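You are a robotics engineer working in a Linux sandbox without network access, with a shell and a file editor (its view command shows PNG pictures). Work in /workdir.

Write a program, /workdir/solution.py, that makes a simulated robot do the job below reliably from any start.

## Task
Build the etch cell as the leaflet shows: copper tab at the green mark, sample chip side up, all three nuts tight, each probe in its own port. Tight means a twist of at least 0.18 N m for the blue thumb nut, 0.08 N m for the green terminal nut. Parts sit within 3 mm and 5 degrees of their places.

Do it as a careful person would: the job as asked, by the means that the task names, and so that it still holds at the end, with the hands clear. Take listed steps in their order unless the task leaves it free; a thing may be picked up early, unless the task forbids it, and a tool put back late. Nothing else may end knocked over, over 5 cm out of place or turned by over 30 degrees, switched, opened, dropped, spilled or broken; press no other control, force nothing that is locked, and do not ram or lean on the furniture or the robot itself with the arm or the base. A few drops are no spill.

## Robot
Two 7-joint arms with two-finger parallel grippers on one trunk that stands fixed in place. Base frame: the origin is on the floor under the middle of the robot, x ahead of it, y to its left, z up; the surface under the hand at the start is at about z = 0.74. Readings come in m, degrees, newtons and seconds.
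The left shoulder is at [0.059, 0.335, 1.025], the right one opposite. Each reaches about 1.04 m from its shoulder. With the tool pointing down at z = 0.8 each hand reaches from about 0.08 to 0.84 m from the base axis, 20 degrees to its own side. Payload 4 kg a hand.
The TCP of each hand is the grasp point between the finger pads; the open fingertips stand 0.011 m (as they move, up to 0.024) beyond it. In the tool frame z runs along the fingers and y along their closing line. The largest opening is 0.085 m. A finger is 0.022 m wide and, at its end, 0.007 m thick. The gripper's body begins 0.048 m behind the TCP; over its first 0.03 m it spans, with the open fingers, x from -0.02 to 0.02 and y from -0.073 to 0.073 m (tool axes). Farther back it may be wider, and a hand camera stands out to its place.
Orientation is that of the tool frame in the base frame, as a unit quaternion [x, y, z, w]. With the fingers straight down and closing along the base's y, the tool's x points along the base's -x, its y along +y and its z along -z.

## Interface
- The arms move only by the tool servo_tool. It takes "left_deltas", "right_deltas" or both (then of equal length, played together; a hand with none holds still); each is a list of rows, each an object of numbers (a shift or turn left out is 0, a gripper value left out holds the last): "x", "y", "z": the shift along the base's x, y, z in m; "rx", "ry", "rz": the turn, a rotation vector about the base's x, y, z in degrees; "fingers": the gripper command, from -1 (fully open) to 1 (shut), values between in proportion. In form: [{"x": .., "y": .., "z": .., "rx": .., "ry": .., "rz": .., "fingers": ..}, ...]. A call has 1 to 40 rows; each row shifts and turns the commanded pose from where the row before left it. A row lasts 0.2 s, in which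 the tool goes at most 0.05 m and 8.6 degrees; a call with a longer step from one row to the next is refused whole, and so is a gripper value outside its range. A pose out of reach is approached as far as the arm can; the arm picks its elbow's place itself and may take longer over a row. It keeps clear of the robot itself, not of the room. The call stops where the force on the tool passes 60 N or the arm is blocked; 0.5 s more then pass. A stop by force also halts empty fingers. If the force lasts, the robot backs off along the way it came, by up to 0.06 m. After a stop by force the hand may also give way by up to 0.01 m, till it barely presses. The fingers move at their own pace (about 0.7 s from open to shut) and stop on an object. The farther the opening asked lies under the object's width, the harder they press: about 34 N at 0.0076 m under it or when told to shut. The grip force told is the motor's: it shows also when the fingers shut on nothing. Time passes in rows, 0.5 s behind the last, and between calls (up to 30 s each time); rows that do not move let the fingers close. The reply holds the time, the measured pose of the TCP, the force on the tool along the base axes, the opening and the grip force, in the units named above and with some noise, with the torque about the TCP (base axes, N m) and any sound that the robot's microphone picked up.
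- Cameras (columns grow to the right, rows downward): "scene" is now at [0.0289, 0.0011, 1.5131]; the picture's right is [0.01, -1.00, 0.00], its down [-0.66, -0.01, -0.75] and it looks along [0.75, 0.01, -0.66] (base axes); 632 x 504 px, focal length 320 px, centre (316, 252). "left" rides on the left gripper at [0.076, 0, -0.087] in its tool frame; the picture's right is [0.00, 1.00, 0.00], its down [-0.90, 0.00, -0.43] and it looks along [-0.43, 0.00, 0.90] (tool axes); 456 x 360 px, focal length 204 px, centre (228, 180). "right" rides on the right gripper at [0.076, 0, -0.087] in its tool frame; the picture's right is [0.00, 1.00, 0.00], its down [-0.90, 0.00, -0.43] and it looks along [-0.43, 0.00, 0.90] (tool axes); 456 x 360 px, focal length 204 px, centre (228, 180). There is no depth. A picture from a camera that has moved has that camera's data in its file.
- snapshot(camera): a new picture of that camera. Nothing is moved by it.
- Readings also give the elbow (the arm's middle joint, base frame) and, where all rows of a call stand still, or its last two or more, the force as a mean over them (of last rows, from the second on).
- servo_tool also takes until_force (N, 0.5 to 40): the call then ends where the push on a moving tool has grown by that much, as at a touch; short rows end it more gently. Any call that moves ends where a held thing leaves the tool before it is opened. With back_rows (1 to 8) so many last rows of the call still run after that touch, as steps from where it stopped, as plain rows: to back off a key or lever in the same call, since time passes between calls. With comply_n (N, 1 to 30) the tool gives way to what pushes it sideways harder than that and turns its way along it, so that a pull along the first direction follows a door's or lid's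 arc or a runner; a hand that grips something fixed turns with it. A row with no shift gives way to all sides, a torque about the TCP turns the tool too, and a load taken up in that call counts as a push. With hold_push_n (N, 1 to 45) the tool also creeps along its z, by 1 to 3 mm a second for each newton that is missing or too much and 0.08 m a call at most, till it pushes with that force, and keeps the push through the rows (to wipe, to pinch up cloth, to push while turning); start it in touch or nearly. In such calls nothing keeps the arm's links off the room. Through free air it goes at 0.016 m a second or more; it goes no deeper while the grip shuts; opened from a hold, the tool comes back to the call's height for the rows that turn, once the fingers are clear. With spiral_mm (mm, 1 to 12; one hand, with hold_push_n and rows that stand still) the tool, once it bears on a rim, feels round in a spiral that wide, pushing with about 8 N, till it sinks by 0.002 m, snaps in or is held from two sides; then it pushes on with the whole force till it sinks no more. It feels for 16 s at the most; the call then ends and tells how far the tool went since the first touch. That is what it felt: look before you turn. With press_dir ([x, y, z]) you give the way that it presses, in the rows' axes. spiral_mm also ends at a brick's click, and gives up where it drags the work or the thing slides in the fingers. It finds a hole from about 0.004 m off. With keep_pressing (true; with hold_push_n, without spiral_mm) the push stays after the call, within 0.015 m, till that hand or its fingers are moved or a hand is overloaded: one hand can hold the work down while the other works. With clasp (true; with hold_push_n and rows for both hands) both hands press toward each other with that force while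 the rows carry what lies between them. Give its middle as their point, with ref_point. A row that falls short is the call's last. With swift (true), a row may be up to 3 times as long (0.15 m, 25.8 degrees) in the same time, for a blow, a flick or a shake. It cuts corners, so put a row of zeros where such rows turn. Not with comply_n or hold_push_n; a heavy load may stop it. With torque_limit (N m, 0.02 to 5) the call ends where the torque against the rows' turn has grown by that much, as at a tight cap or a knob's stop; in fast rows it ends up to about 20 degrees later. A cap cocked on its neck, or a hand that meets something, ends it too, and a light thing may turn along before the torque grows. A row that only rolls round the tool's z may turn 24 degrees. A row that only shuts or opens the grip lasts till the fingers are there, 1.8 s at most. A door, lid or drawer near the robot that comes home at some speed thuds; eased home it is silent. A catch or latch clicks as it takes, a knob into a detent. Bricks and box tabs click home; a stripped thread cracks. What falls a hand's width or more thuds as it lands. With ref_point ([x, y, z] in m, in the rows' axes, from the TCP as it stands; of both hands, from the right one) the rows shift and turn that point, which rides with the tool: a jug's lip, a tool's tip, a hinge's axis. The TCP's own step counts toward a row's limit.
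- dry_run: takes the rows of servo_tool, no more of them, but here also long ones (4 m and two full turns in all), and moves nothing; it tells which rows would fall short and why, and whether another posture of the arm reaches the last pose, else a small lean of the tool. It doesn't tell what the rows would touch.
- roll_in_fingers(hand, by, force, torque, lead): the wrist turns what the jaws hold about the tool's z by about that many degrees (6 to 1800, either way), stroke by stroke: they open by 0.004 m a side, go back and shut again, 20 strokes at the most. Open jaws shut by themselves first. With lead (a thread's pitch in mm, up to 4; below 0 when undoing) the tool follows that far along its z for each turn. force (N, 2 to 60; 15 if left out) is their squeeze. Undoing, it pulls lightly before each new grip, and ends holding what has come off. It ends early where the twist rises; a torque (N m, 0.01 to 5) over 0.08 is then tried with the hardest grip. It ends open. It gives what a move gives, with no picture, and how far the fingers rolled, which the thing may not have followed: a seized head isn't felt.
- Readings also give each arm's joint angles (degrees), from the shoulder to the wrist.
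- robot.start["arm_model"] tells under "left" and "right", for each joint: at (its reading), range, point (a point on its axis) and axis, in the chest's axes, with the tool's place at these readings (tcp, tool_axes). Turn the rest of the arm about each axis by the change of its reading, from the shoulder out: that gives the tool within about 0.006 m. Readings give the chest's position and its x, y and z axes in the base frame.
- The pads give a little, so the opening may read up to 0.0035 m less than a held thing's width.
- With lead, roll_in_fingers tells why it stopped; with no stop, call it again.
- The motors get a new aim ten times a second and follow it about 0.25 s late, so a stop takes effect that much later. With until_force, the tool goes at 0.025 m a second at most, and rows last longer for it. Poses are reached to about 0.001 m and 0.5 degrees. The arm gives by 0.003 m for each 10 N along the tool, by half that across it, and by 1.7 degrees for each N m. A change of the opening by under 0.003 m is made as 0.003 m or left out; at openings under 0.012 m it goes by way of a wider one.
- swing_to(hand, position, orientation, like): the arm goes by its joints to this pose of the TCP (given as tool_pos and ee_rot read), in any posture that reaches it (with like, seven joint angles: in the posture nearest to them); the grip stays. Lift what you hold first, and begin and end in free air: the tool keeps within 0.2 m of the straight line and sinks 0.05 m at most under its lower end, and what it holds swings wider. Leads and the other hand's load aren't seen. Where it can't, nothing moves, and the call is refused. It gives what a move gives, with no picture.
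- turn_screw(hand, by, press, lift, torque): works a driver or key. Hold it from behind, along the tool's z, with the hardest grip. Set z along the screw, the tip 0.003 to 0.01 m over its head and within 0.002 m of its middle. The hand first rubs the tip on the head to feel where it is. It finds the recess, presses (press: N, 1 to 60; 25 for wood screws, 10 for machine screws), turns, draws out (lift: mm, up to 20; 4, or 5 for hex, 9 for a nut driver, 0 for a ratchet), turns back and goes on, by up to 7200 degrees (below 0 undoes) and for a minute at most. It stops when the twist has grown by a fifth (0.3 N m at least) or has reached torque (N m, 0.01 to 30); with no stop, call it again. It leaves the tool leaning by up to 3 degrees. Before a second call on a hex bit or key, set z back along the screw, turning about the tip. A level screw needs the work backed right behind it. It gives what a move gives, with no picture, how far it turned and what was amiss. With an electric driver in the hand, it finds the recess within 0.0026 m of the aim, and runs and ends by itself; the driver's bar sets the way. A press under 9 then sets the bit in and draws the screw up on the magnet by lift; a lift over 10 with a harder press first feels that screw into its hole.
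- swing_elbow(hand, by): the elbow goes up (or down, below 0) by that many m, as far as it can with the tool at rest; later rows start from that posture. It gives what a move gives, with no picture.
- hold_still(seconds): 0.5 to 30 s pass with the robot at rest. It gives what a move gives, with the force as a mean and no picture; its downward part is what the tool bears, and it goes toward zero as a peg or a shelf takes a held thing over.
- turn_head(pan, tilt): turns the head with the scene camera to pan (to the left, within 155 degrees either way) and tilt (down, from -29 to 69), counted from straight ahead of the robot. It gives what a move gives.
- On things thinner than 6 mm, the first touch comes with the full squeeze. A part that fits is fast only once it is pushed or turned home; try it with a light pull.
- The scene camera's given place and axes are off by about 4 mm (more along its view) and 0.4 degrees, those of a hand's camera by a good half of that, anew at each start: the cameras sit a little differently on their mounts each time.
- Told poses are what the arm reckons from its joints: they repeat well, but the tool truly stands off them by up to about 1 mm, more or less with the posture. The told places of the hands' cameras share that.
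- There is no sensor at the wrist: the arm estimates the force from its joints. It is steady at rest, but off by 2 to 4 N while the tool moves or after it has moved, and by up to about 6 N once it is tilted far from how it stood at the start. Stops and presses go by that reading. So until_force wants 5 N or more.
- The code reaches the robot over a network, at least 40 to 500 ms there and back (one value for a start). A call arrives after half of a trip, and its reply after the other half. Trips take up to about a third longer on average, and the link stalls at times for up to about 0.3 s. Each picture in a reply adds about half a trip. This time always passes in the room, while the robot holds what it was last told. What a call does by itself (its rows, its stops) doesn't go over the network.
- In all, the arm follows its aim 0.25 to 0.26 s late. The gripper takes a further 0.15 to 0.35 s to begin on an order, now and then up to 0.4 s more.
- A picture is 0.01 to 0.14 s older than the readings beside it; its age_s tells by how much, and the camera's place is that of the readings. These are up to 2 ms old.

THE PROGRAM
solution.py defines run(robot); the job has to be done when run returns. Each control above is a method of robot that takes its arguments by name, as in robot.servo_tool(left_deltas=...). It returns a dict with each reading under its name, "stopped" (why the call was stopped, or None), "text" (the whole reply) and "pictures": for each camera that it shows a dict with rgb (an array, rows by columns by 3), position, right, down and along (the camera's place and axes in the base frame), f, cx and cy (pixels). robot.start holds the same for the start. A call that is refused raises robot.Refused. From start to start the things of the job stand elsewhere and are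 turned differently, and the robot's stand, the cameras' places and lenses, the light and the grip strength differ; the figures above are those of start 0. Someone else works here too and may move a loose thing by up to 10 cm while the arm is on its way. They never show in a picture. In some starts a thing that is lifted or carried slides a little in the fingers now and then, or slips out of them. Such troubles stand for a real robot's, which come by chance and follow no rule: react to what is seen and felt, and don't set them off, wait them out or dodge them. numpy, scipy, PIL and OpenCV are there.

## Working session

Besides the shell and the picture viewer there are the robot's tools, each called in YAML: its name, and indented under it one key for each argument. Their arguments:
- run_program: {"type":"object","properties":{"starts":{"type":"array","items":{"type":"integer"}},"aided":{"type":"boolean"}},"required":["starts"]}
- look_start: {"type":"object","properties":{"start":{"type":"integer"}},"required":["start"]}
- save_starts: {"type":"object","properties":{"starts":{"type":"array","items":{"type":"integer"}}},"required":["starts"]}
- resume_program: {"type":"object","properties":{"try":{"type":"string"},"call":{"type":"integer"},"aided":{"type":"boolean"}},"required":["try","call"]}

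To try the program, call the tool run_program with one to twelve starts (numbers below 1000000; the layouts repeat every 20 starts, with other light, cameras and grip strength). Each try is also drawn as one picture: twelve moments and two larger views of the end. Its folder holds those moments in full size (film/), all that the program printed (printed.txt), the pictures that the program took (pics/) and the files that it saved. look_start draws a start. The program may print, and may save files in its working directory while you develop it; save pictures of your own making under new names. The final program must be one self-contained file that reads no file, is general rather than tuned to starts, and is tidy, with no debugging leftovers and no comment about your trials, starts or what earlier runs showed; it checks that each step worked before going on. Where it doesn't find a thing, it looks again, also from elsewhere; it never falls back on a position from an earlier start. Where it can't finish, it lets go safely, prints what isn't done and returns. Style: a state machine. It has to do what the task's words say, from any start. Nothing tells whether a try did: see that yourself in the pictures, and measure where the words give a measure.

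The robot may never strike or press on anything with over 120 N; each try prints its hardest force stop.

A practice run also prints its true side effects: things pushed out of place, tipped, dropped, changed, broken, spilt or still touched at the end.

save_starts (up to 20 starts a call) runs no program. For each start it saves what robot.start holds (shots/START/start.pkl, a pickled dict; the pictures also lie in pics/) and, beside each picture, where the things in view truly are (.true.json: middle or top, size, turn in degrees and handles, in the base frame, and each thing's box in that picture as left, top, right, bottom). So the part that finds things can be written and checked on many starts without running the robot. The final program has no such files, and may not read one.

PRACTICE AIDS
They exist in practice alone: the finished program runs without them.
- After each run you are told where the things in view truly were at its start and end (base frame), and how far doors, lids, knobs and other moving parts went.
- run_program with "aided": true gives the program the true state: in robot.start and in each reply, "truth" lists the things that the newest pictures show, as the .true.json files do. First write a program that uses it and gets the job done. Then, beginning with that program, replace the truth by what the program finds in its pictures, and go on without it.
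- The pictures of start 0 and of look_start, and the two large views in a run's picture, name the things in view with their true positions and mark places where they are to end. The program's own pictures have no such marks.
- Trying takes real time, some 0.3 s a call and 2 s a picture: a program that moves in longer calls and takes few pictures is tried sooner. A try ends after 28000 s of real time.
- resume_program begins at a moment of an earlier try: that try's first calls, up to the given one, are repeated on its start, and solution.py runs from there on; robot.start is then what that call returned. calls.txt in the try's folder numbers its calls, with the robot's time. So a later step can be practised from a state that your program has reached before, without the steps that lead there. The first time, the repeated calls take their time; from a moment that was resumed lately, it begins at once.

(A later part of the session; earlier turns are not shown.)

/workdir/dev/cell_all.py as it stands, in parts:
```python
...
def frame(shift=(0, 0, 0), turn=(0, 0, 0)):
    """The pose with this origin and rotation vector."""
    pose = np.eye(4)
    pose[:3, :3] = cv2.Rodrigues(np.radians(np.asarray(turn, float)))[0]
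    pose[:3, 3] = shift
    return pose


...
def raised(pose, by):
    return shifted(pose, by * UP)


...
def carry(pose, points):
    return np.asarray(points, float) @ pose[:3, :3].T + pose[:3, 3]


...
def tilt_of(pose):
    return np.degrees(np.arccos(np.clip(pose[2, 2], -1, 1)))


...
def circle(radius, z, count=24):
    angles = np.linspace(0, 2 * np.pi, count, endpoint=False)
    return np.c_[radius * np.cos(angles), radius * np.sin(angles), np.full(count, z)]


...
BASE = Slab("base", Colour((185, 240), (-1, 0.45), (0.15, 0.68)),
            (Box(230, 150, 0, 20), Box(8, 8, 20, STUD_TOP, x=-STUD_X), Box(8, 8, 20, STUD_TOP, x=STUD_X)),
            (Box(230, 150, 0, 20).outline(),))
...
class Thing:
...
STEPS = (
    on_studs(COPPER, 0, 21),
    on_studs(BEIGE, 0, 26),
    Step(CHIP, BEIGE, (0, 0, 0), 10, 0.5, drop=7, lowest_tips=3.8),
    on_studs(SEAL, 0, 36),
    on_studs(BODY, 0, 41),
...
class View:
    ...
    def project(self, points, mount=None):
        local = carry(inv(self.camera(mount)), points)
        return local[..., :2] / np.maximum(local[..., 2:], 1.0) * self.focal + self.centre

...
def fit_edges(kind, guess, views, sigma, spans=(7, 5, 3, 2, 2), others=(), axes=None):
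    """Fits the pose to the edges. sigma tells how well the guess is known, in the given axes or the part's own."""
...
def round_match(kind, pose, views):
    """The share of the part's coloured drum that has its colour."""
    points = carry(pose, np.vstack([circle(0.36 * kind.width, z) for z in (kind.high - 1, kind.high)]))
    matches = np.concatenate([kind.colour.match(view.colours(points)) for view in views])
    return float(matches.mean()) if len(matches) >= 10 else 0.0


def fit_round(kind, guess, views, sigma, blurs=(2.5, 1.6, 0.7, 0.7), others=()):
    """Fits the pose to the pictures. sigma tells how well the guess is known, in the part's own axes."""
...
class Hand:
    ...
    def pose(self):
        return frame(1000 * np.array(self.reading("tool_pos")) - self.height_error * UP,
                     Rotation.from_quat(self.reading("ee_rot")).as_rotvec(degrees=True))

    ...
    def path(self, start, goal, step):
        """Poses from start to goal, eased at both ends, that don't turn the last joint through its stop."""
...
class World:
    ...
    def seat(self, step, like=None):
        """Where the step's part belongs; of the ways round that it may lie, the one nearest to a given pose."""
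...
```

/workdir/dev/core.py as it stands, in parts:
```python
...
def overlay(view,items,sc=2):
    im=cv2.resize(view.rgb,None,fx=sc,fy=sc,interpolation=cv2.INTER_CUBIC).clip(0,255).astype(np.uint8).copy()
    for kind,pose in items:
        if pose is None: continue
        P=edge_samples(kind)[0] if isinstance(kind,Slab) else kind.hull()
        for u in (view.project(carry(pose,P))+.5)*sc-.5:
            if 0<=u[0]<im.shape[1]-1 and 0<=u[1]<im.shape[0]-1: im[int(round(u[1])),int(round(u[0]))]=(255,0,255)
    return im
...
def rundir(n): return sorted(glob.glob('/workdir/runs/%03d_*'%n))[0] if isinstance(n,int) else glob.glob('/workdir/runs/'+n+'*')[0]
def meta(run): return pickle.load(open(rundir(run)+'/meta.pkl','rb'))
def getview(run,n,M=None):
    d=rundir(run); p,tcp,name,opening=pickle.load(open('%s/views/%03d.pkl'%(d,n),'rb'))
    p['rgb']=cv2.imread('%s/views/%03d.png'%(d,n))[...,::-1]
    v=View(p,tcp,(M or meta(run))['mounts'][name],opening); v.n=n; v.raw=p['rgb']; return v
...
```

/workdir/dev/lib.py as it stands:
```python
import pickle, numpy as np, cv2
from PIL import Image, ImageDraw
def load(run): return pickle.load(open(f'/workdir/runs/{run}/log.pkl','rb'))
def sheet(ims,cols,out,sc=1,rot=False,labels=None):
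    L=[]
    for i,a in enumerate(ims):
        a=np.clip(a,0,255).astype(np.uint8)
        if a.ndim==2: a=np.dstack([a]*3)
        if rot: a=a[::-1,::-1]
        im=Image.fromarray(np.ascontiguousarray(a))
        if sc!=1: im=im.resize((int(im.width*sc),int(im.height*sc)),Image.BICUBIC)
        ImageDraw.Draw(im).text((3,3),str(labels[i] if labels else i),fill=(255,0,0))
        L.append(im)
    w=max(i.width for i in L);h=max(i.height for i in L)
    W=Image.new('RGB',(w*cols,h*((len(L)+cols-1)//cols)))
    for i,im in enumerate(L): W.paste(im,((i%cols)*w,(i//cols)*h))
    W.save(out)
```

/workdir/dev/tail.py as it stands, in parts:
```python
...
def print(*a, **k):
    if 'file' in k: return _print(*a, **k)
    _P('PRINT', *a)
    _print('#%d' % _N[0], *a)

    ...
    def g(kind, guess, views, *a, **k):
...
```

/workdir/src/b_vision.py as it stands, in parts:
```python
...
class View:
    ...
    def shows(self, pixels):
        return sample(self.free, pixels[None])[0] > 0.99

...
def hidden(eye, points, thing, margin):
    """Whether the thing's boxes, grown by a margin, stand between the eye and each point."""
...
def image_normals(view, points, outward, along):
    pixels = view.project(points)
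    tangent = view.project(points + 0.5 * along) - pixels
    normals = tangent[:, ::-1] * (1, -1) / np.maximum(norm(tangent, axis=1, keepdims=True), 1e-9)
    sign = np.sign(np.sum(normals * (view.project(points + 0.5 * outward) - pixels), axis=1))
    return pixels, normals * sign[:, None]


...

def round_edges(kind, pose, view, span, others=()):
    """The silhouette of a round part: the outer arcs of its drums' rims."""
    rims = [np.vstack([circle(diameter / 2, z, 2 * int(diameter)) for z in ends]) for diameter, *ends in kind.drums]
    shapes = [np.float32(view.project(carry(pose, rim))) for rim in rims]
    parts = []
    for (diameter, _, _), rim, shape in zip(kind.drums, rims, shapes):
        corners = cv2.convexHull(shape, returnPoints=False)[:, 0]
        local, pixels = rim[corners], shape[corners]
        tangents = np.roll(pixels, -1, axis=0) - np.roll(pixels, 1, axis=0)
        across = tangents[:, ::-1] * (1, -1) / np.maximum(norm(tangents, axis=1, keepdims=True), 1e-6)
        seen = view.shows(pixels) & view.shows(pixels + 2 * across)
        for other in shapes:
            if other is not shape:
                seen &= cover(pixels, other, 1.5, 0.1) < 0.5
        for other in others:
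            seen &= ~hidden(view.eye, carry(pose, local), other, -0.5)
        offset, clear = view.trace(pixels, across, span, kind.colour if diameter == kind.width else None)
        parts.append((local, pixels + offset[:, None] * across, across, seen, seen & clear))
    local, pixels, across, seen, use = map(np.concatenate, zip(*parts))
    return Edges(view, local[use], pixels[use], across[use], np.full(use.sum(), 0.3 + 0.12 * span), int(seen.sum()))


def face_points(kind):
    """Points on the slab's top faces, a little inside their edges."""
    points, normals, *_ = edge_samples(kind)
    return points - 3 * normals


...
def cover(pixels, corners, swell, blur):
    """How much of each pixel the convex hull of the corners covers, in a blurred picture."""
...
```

```bash
cd /workdir/dev; cat > t3.py <<'E'
from core import *
# rectify the leaflet from the views that show it best
import glob
best=[]
for run in (2,3,5,6):
    print(run, len(glob.glob(rundir(run)+'/pics/*.png')), [os.path.basename(f) for f in sorted(glob.glob(rundir(run)+'/*.png'))][:12])
E
python3 t3.py; ls ../runs/002_start6/pics | head -30
```

```text
2 3 []
3 24 ['film.png']
5 3 ['film.png']
6 28 ['film.png']
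000_left.json
000_left.png
000_right.json
000_right.png
000_scene.json
000_scene.png
```

```bash
cd /workdir/dev; cat > t3.py <<'E'
from core import *
import glob
# leaflet plane: bottom edge x829 z742, top x977 z1006, y -218..203
res=[]
for d in sorted(glob.glob('/workdir/runs/*')):
    for j in glob.glob(d+'/pics/*.json'):
        try: c=json.load(open(j))
        except Exception: continue
        if 'scene' in j or 'along' not in c: continue
        pos=1000*np.array(c['position']); al=np.array(c['along']); t=np.array((900,0,870))-pos
        res.append((np.degrees(np.arccos(al@t/norm(t))),norm(t),j))
for r in sorted(res)[:8]: print(r)
E
python3 t3.py; cat ../runs/002_start6/pics/000_left.json | head -c 600
```

```text
(np.float64(0.7086849995202499), np.float64(368.6219472576206), '/workdir/runs/003_start0/pics/003_left.json')
(np.float64(9.333903610042679), np.float64(229.02303377608115), '/workdir/runs/003_start0/pics/015_left.json')
(np.float64(12.503905064153898), np.float64(227.63642063606602), '/workdir/runs/003_start0/pics/022_left.json')
(np.float64(17.840433791724784), np.float64(237.312684026792), '/workdir/runs/003_start0/pics/013_left.json')
(np.float64(19.626096732486836), np.float64(236.42912257164943), '/workdir/runs/003_start0/pics/020_left.json')
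(np.float64(22.907347367362103), np.float64(249.97937914956103), '/workdir/runs/003_start0/pics/008_left.json')
(np.float64(27.281302791728216), np.float64(256.58739251958593), '/workdir/runs/003_start0/pics/006_left.json')
(np.float64(28.083874973494787), np.float64(434.40303866340525), '/workdir/runs/004_start2/pics/068_left.json')
{"position": [0.448, 0.1451, 1.1007], "right": [0.0005, 1.0, -0.0005], "down": [0.9026, -0.0003, 0.4305], "along": [0.4305, -0.0006, -0.9026], "f": 204.3, "cx": 228.0, "cy": 180.0, "age_s": 0.023}
```

```bash
cd /workdir/dev; python3 - <<'E'
from core import *
ims=[cv2.resize(cv2.imread('/workdir/runs/003_start0/pics/%s_left.png'%n)[...,::-1],None,fx=2,fy=2,interpolation=cv2.INTER_CUBIC) for n in ('003','015','022','013')]
sheet(ims,2,'/workdir/pics/a.png',1,False,list('abcd'))
E
```

```text
(no output)
```

View /workdir/pics/a.png

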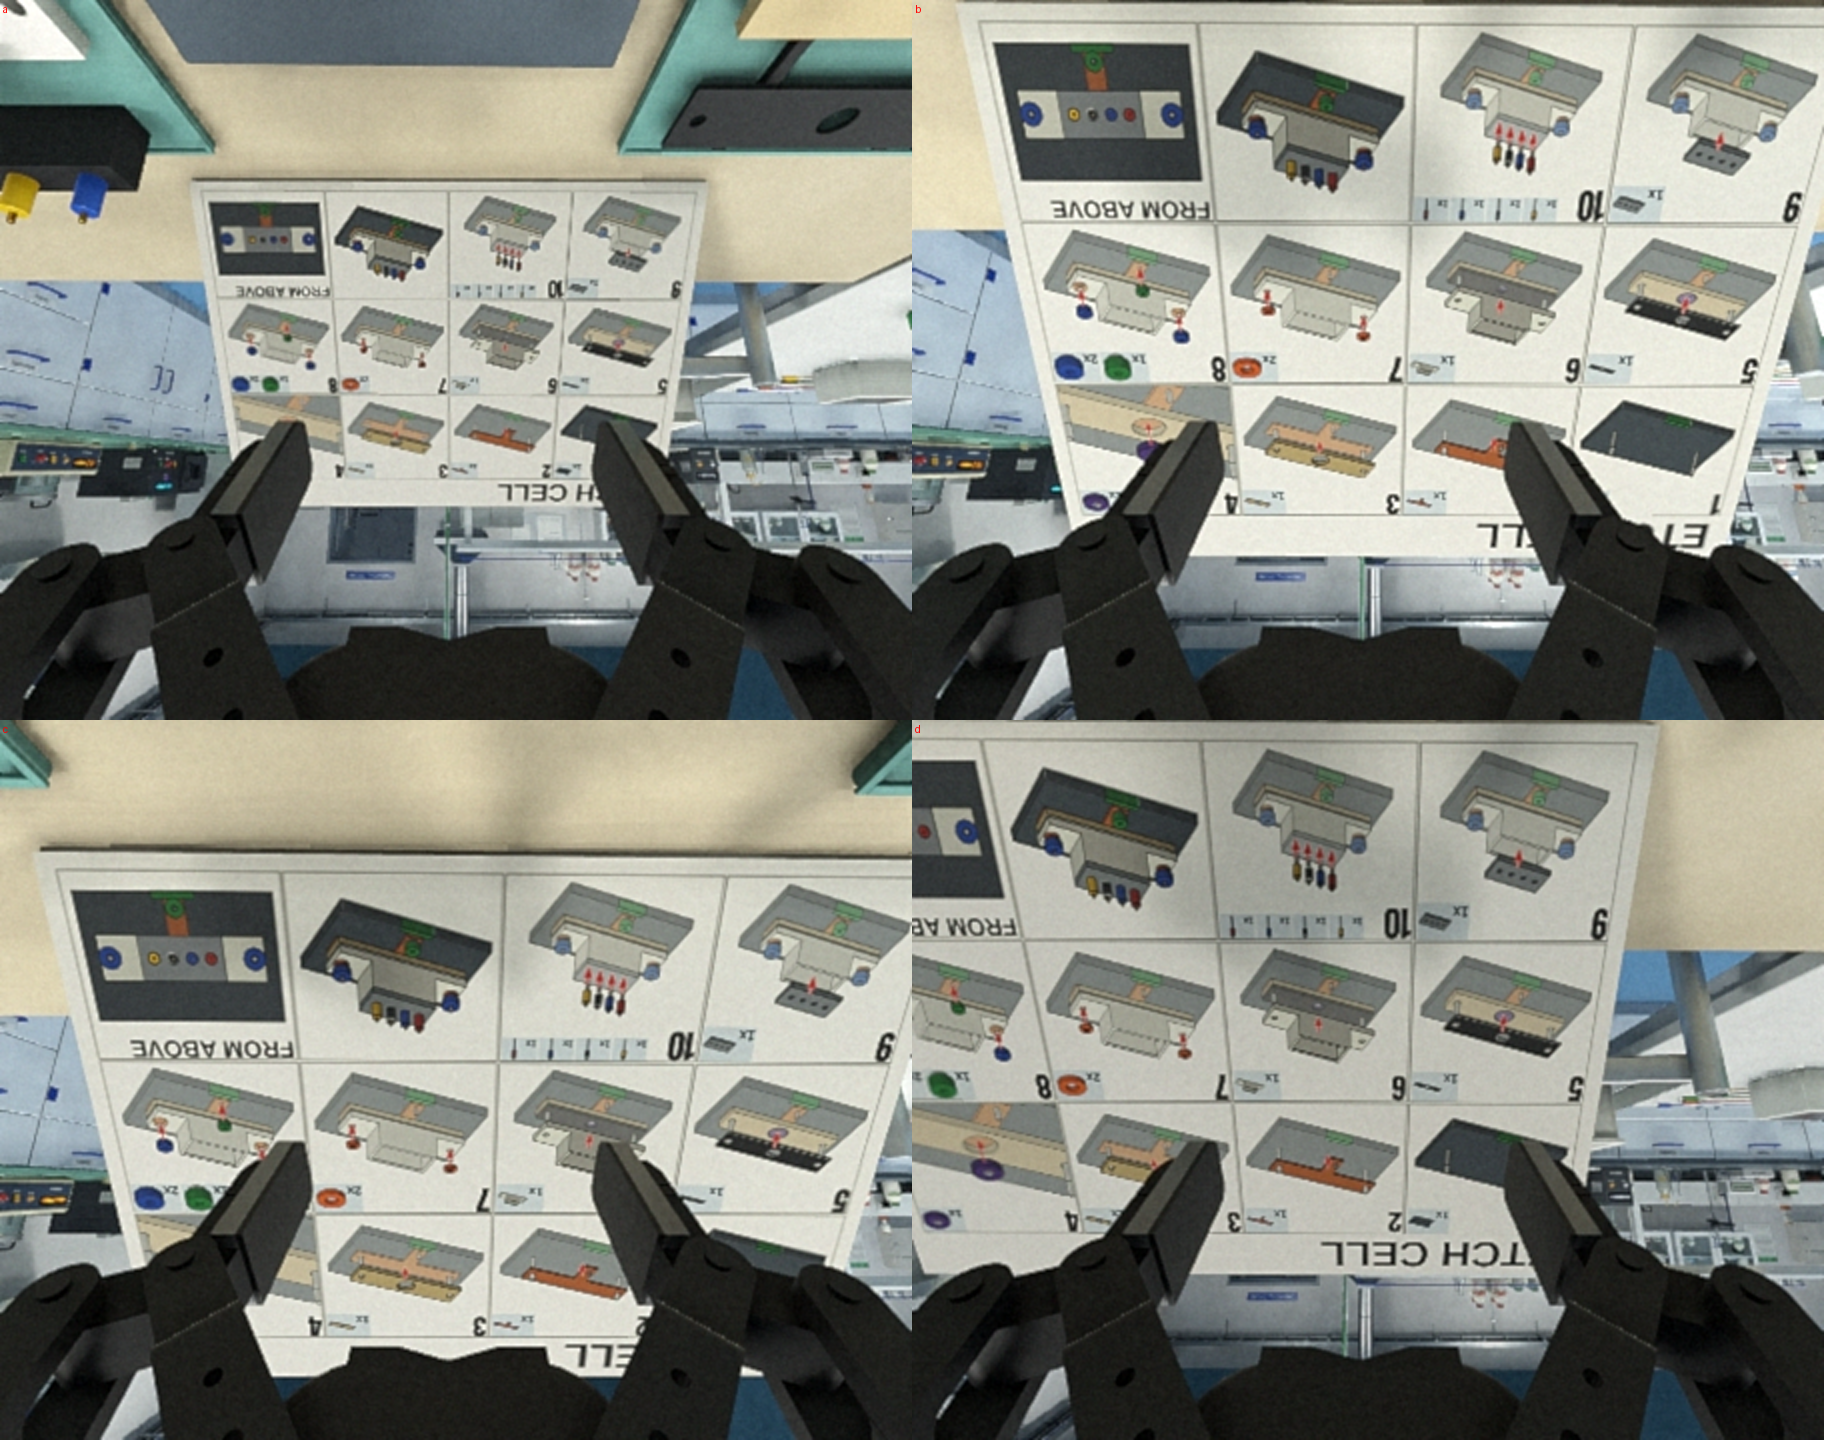

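```bash
cd /workdir/runs; for r in 014 015 016 017; do echo $r; grep -B1 -A1 "roll_" ${r}_start2/log.txt | sed 's/pos \[[^]]*\] F \[[^]]*\]//; s/, /,/g' | cut -c1-170; done
```

```text
014
  #371 hold [668.0,49.5,833.6] F [0.03,0.93,0.08]
  #373 t705 roll_ l n0 {'by': 360,'lead': 1.25,'force': 15}  open 39.2 gf 0 j [17,62,-22,45,20,75,66] 
      fingers rolled: 360.0 | strokes: 4
--
  #374 hold [667.8,50.2,832.4] F [1.84,0.98,-1.03]
  #376 t767 roll_ l n0 {'by': 720,'lead': 1.25,'force': 15,'torque': 0.25}  open 38.4 gf 0 j [18,61,-16,47,15,72,68] 
      fingers rolled: 720.0 | strokes: 6
015
  #376 hold [667.8,50.6,833.0] F [2.06,-0.21,-0.94]
  #378 t697 roll_ l n0 {'by': 120,'lead': 1.25,'force': 15,'torque': 0.25}  open 39.2 gf 0 j [16,63,-25,44,23,76,102] 
      fingers rolled: 120.0 | strokes: 2
016
== TIGHTEN blue thumb nut call 378 real 0
  #379 t831 roll_ l n0 {'by': 1800,'lead': 1.25,'force': 15,'torque': 0.2}  open 38.4 gf 0 j [13,64,-34,46,31,74,161] 
      fingers rolled: 820.0 | strokes: 6
--
  #380 hold [667.9,50.6,826.4] F [0.47,1.33,-1.1]
  #382 t854 roll_ l n0 {'by': 90,'lead': 1.25,'force': 15,'torque': 0.2}  open 38.0 gf 0 j [14,63,-28,47,25,73,133] 
      fingers rolled: 90.0 | strokes: 2
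--
{'stopped': None,'time_s': 854.1,'fingers rolled': 90.0,'strokes': 2}
  #383 t869 roll_ l n0 {'by': 90,'lead': 1.25,'force': 15,'torque': 0.25}  open 40.4 gf 0 j [13,64,-33,47,30,74,161] 
      fingers rolled: 90.0 | strokes: 2
--
{'stopped': None,'time_s': 869.1,'fingers rolled': 90.0,'strokes': 2}
  #384 t899 roll_ l n0 {'by': 90,'lead': 1.25,'force': 15,'torque': 0.3}  open 38.4 gf 0 j [17,62,-19,47,17,72,93] STOP the twist at the wrist rose to the torque asked fo
      fingers rolled: 60.0 | strokes: 3
--
{'stopped': 'the twist at the wrist rose to the torque asked for','time_s': 899.2,'fingers rolled': 60.0,'strokes': 3}
  #385 t912 roll_ l n0 {'by': 90,'lead': 1.25,'force': 15,'torque': 0.4}  open 38.4 gf 0 j [17,62,-21,46,19,73,103] STOP the twist at the wrist rose to the torque asked f
      fingers rolled: 2.0 | strokes: 2
--
{'stopped': 'the twist at the wrist rose to the torque asked for','time_s': 911.5,'fingers rolled': 2.0,'strokes': 2}
  #386 t928 roll_ l n0 {'by': 90,'lead': 1.25,'force': 15,'torque': 0.6}  open 38.8 gf 0 j [15,63,-26,46,24,74,131] 
      fingers rolled: 90.0 | strokes: 2
017
== TIGHTEN blue thumb nut call 373 real 19
  #374 t732 roll_ l n0 {'by': 720,'lead': 1.25,'torque': 0.3}  open 39.2 gf 0 j [18,62,-19,45,17,73,68] 
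      fingers rolled: 720.0 | strokes: 6
  #375 t733 servo l n2   open 39.2 gf 0 j [18,62,-19,44,17,74,67] 
  #376 t792 roll_ l n0 {'by': 720,'lead': 1.25,'torque': 0.3}  open 38.4 gf 0 j [19,62,-15,44,14,74,69] 
      fingers rolled: 720.0 | strokes: 6
  #377 t794 servo l n2   open 38.4 gf 0 j [19,62,-15,45,14,74,69] 
  #378 t853 roll_ l n0 {'by': 720,'lead': 1.25,'torque': 0.3}  open 38.4 gf 0 j [19,61,-15,46,13,72,70] 
      fingers rolled: 720.0 | strokes: 6
  #379 t854 servo l n2   open 38.4 gf 0 j [19,61,-14,46,13,72,69] 
  #380 t868 roll_ l n0 {'by': 720,'lead': 1.25,'torque': 0.3}  open 38.4 gf 0 j [18,62,-19,45,18,74,93] STOP the twist at the wrist rose to the torque asked for
      fingers rolled: 11.0 | strokes: 2
--
== TIGHTEN blue thumb nut call 416 real 689
  #417 t982 roll_ r n0 {'by': 720,'lead': 1.25,'torque': 0.3}  open 38.4 gf 0 j [23,59,13,49,-12,72,-102] 
      fingers rolled: 720.0 | strokes: 5
  #418 t990 servo r n35   open 38.4 gf 0 j [10,60,-21,49,19,72,62] 
  #419 t1040 roll_ r n0 {'by': 720,'lead': 1.25,'torque': 0.3}  open 38.4 gf 0 j [25,58,17,52,-16,70,-100] 
      fingers rolled: 720.0 | strokes: 5
  #420 t1048 servo r n35   open 38.4 gf 0 j [11,60,-19,50,17,71,63] 
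  #421 t1098 roll_ r n0 {'by': 720,'lead': 1.25,'torque': 0.3}  open 38.4 gf 0 j [25,59,18,50,-16,71,-100] 
      fingers rolled: 720.0 | strokes: 5
  #422 t1106 servo r n35   open 38.4 gf 0 j [11,60,-18,50,16,71,63] 
  #423 t1119 roll_ r n0 {'by': 720,'lead': 1.25,'torque': 0.3}  open 38.4 gf 0 j [12,60,-14,50,13,71,47] STOP the twist at the wrist rose to the torque asked for
      fingers rolled: 2.0 | strokes: 2
```

```bash
cd /workdir/runs; cat ../dev/p2.py; for r in 014 015; do echo $r; grep -v "^    \(edge\|round\)" ${r}_start2/log.txt | sed 's/, /,/g' | cut -c1-250 | head -40; done
```

```text
def _t(self):
    hand=self.hand; t0=_tm.time()
    def st(tag): _P('   >>',tag,'real %.0f'%(_tm.time()-t0),'z %.1f'%hand.pose[2,3], 'yaw %.1f tilt %.1f'%(yaw_of(hand.pose@DOWN),tilt_of(hand.pose@DOWN)), 'roll %.0f'%hand.attitude(hand.pose)[1], hand.reading('wrist_torque'))
    def roll(by,tq):
        r=self.link.call('roll_in_fingers',hand=hand.name,by=by,lead=1.25,force=15,torque=tq); st('roll'); _P({k:v for k,v in r.items() if not k.startswith(('left','right','chest','head','text','pictures'))})
    roll(1800,.2); hand.look()
    for tq in (.2,.25,.3,.4,.6): roll(90,tq)
    hand.look()
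    return State.DONE
Job.tighten=_t
_N[0]=378
014
== TIGHTEN blue thumb nut call 369 real 0
  #370 t670 servo l n12 {'until_force': 7.0} pos [668.1,49.6,833.6] F [0.4,0.8,0.3] open 26.0 gf 21 j [15,64,-31,44,28,76,63] STOP stopped in row 11 (left hand): the force on the tool changed by as much as was asked; the commanded pose now l
   >> touch nut bottom 805.6 yaw 79.8 tilt 0.1 [-0.08,0.01,0.06]
  #371 hold [668.0,49.5,833.6] F [0.03,0.93,0.08]
  #373 t705 roll_ l n0 {'by': 360,'lead': 1.25,'force': 15} pos [667.8,50.3,832.4] F [1.9,0.9,-1.0] open 39.2 gf 0 j [17,62,-22,45,20,75,66] 
      fingers rolled: 360.0 | strokes: 4
time_s: 705.1
left_tool_pos: [0.6678,0.0503,0.8324]
left_ee_rot: [-0.641,0.768,-0.002,0.0]
left_contact_force: [1.9,0.9,-1.0]
left_mean force: [1.81,0.94,-1.03]
left_wrist_torque: [-0.07,0.27,0.01]
left_opening: 0.0392
left_grasp_force: 0.1
left_joint angles: [17.2,62.7,-22.9,45.2,20.9,75.0,66.5]
left_elbow: [0.4182,0.225,1.2201]
right_tool_pos: [0.4199,-0.52,0.9797]
right_ee_rot: [0.707,0.707,-0.001,-0.002]
right_contact_force: [2.1,1.8,1.4]
right_mean force: [2.09,1.76,1.39]
right_wrist_torque: [-0.4,0.31,0.09]
right_opening: 0.0372
right_grasp_force: 0.0
right_joint angles: [-65.9,26.9,-55.3,97.2,23.5,68.6,94.8]
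right_elbow: [0.128,-0.503,1.402]
chest position: [0.0,-0.0001,1.0248]
chest axes: [[1.0,0.0,0.0],[0.0,1.0,0.0],[0.0,0.0,1.0]]
head pan,tilt: [1.6,49.4]
fingers rolled: 360.0
strokes: 4
   >> r1 nut bottom 804.4 yaw 79.7 tilt 0.2 [-0.07,0.27,0.01]
  #374 hold [667.8,50.2,832.4] F [1.84,0.98,-1.03]
  #376 t767 roll_ l n0 {'by': 720,'lead': 1.25,'force': 15,'torque': 0.25} pos [668.0,50.6,829.6] F [1.2,1.4,-0.8] open 38.4 gf 0 j [18,61,-16,47,15,72,68] 
      fingers rolled: 720.0 | strokes: 6
   >> r2 nut bottom 801.6 yaw 80.0 tilt 1.0 [-0.19,0.2,-0.09]
  #377 hold [668.0,50.5,829.7] F [1.16,1.47,-0.8]
015
== TIGHTEN blue thumb nut call 369 real 0
  #370 t670 servo l n12 {'until_force': 7.0} pos [668.0,49.3,833.4] F [0.8,1.3,-0.3] open 26.0 gf 21 j [15,64,-31,44,28,76,63] STOP stopped in row 12 (left hand): the force on the tool changed by as much as was asked; the commanded pose now l
   >> touch real 18 z 834.3 yaw 79.7 tilt 0.0 roll 105 [-0.12,0.06,-0.02]
  #371 t672 servo l n3 {'torque_limit': 0.15} pos [666.7,49.8,833.4] F [-2.6,1.9,0.1] open 25.2 gf 22 j [9,68,-53,44,49,81,115] 
   >> first real 28 z 834.3 yaw 19.9 tilt 0.2 roll 45 [-0.15,0.06,0.02]
  #372 t674 servo l n1  pos [667.6,49.9,833.3] F [0.8,0.2,-0.1] open 34.4 gf 0 j [9,68,-53,44,48,81,115] 
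  #373 t678 servo l n10  pos [667.4,48.5,833.7] F [0.5,2.0,-1.2] open 34.4 gf 0 j [39,65,47,46,-43,81,-61] 
   >> back real 36 z 834.6 yaw -125.0 tilt 0.3 roll 260 [-0.2,0.09,-0.04]
  #374 t684 servo l n1  pos [667.7,49.3,833.6] F [0.6,1.8,-0.7] open 26.0 gf 3 j [39,65,47,46,-42,81,-61] 
  #375 t686 servo l n11 {'torque_limit': 0.15} pos [667.8,50.6,833.0] F [1.2,0.1,-1.0] open 25.6 gf 3 j [23,61,-3,44,3,74,-9] STOP stopped in row 4 (left hand): the torque grew by the amount asked; the commanded pose is now the measured one
   >> turn real 71 z 833.9 yaw 163.3 tilt 0.3 roll 188 [0.0,0.09,0.02]
stopped in row 4 (left hand): the torque grew by the amount asked; the commanded pose is now the measured one
  #376 hold [667.8,50.6,833.0] F [2.06,-0.21,-0.94]
  #378 t697 roll_ l n0 {'by': 120,'lead': 1.25,'force': 15,'torque': 0.25} pos [668.6,51.8,832.5] F [0.5,0.8,-0.6] open 39.2 gf 0 j [16,63,-25,44,23,76,102] 
      fingers rolled: 120.0 | strokes: 2
   >> r2 real 113 z 833.4 yaw 43.3 tilt 0.3 roll 68 [-0.02,0.16,-0.02]
None
  #379 hold [668.6,51.8,832.5] F [0.5,0.81,-0.64]
```

```bash
cd /workdir/dev; for r in 010 012 013 017; do grep -A8 "^== CHECK" ../runs/${r}_start2/log.txt | grep -E "^    (round|edge|slab|held)" | sed "s/^/$r/" | cut -c1-140; done
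```

```text
010    slab base [167] q1.00 [676.0 -35.1 739.9 y-84.9 t0.0] d(-0.00 0.16 0.09 | 0.0 0.0 0.0)
010    round purple chip sample [167] q0.91 [676.0 -34.9 767.3 y125.1 t1.0] d(0.13 -0.19 2.41 | 0.1 1.0 -0.0)
010    slab base [202] q0.99 [675.6 -35.3 740.0 y-85.0 t0.0] d(0.47 -0.19 0.26 | 0.0 0.0 -0.0)
010    slab black seal plate [202] q0.94 [675.8 -35.4 776.3 y95.0 t0.2] d(-0.06 -0.16 1.29 | 0.2 0.1 -0.0)
010    slab base [247] q0.99 [676.7 -35.7 739.6 y-85.0 t0.0] d(0.12 -0.20 0.45 | 0.0 0.0 -0.0)
010    slab white cell body [247] q0.94 [676.5 -35.6 781.3 y95.4 t0.2] d(0.18 0.19 1.74 | -0.1 0.2 0.2)
013    edge base [282] q1.00 [676.9 -36.7 739.6 y-85.0 t0.0] d(0.02 -0.16 -0.45 | 0.0 0.0 -0.0)
013    round orange ring [282] q0.61 [669.3 48.9 793.2 y-99.7 t0.3] d(0.12 -0.09 0.63 | 0.1 0.3 -0.0)
013    edge base [317] q1.00 [676.9 -35.9 739.4 y-84.9 t0.0] d(0.48 0.07 -0.57 | 0.0 0.0 -0.1)
013    round orange ring [317] q0.61 [684.6 -121.6 793.3 y-84.7 t0.4] d(0.08 0.11 0.84 | 0.1 0.4 -0.0)
017    edge base [386] q1.00 [675.5 -35.6 740.0 y-85.0 t0.0] d(-0.15 0.00 -0.05 | 0.0 0.0 0.0)
017    round blue thumb nut [386] q0.86 [668.0 50.2 798.3 y79.8 t0.4] d(0.18 0.14 0.40 | -0.4 -0.0 0.0)
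017    edge base [429] q0.96 [677.2 -36.0 739.4 y-85.0 t0.0] d(0.19 0.17 -0.58 | 0.0 0.0 -0.1)
017    round blue thumb nut [429] q0.90 [684.6 -121.7 796.4 y-90.0 t0.6] d(-0.01 -0.09 -1.01 | -0.0 0.6 -0.0)
```

```bash
cd /workdir/dev; cat > t4.py <<'E'
from core import *
ims=[];lab=[]
for run,n,si in ((10,167,2),(13,282,5),(13,317,6),(17,386,7),(17,429,8)):
    M=meta(run); v=getview(run,n,M); B=[f for f in M['fits'] if f[2]==[n] and f[1]=='base'][0][4]
    st=STEPS[si]; seat=B@frame(st.seat if si!=2 else (0,0,26)); k=st.kind
    others=[Thing(BASE,B)]+[Thing(s.kind,B@frame(s.seat)) for s in STEPS[:si] if s.host is BASE]
    for dz in (0,5):
        f=fit_edges(k,raised(seat,dz),[v],(0.5,0.5,3,2,2,0),(3,2,2),others=others); g=fit_round(k,raised(seat,dz),[v],(0.5,0.5,3,2,2,0),others=others)
        print(k.name,dz,'edge q%.2f'%f.quality,(f.pose-seat)[:3,3],'%.1f'%tilt_of(f.pose),'round q%.2f'%g.quality,(g.pose-seat)[:3,3],'match %.2f'%round_match(k,seat,[v]))
    c=np.int32(v.project(seat[:3,3])); v.rgb=np.float32(v.raw); im=overlay(v,[(k,seat)],5); h=30
    ims.append(im[(c[1]-h)*5:(c[1]+h)*5,(c[0]-h)*5:(c[0]+h)*5]); lab.append(str(n))
sheet(ims,5,'/workdir/pics/a.png',1,True,lab)
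E
python3 t4.py
```

```text
purple chip sample 0 edge q1.00 [0.17 0.11 3.84] 0.3 round q0.83 [-0.11  0.49  1.72] match 1.00
purple chip sample 5 edge q0.97 [ 0.32 -0.05  4.69] 0.5 round q0.83 [0.   0.31 2.95] match 1.00
orange ring 0 edge q1.00 [-0.14 -0.07 -0.26] 0.2 round q0.61 [-0.1  -0.11  0.63] match 0.79
orange ring 5 edge q1.00 [-0.11  0.16  0.49] 0.2 round q0.60 [-0.04  0.1   2.04] match 0.79
orange ring 0 edge q1.00 [ 0.02  0.02 -0.86] 0.1 round q0.62 [ 0.1  -0.07  0.82] match 0.79
orange ring 5 edge q1.00 [0.02 0.1  0.14] 0.2 round q0.62 [0.04 0.17 1.69] match 0.79
blue thumb nut 0 edge q0.98 [ 0.12  0.27 -0.25] 0.5 round q0.87 [-0.11  0.21  0.32] match 1.00
blue thumb nut 5 edge q0.98 [0.02 0.16 0.24] 0.3 round q0.85 [-0.18  0.01  1.27] match 1.00
blue thumb nut 0 edge q0.96 [-0.09 -0.12  0.14] 0.2 round q0.90 [-0.07  0.03 -1.02] match 1.00
blue thumb nut 5 edge q0.96 [-0.05  0.03  0.66] 0.5 round q0.89 [-0.02  0.25 -0.44] match 1.00
```

View /workdir/pics/a.png

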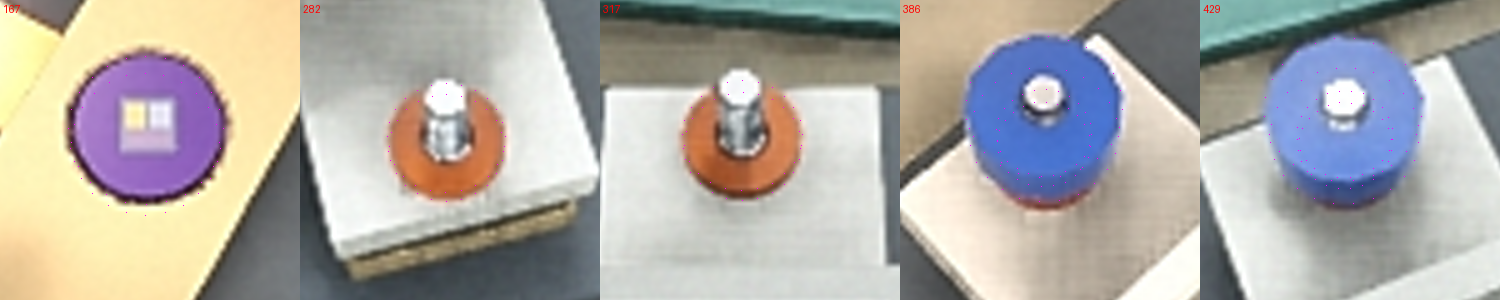

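```bash
cd /workdir; python3 - <<'E'
def sub(p,a,b,n=1):
    s=open(p).read(); assert s.count(a)>=1,(p,a); open(p,'w').write(s.replace(a,b) if n==0 else s.replace(a,b,n))
def between(p,a,b,new):
    s=open(p).read(); i=s.index(a); j=s.index(b,i); open(p,'w').write(s[:i]+new+s[j:])
between('src/b_vision.py','def round_edges(','def face_points(','''def round_edges(kind, pose, view, span, others=()):
    """The silhouette of a round part: the outer arcs of its drums' rims, as far as nothing hides them."""
    rims = [np.vstack([circle(diameter / 2, z, 2 * int(diameter)) for z in ends]) for diameter, *ends in kind.drums]
    local, pixels, across = [], [], []
    for rim in rims:
        points = carry(pose, rim)
        seen = np.ones(len(rim), bool)
        for other in others:
            seen &= ~hidden(view.eye, points, other, -0.5)
        if seen.sum() < 3:
            continue
        corners = np.flatnonzero(seen)[cv2.convexHull(np.float32(view.project(points[seen])), returnPoints=False)[:, 0]]
        outward = (rim[corners] * (1, 1, 0) / norm(rim[0, :2])) @ pose[:3, :3].T
        at, normals = image_normals(view, points[corners], outward, np.cross(pose[:3, 2], outward))
        seen = view.shows(at) & view.shows(at + 2 * normals)
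        for other in rims:
            if other is not rim and not all(hidden(view.eye, carry(pose, other), thing, -0.5).any() for thing in others or ()) or other is not rim and not others:
                seen &= cover(at, view.project(carry(pose, other)), 1.5, 0.1) < 0.5
        local += list(rim[corners][seen])
        pixels += list(at[seen])
        across += list(normals[seen])


''')
E
git -C /workdir status 2>&1 | head -1
```

```text
bash: line 140: git: command not found
```

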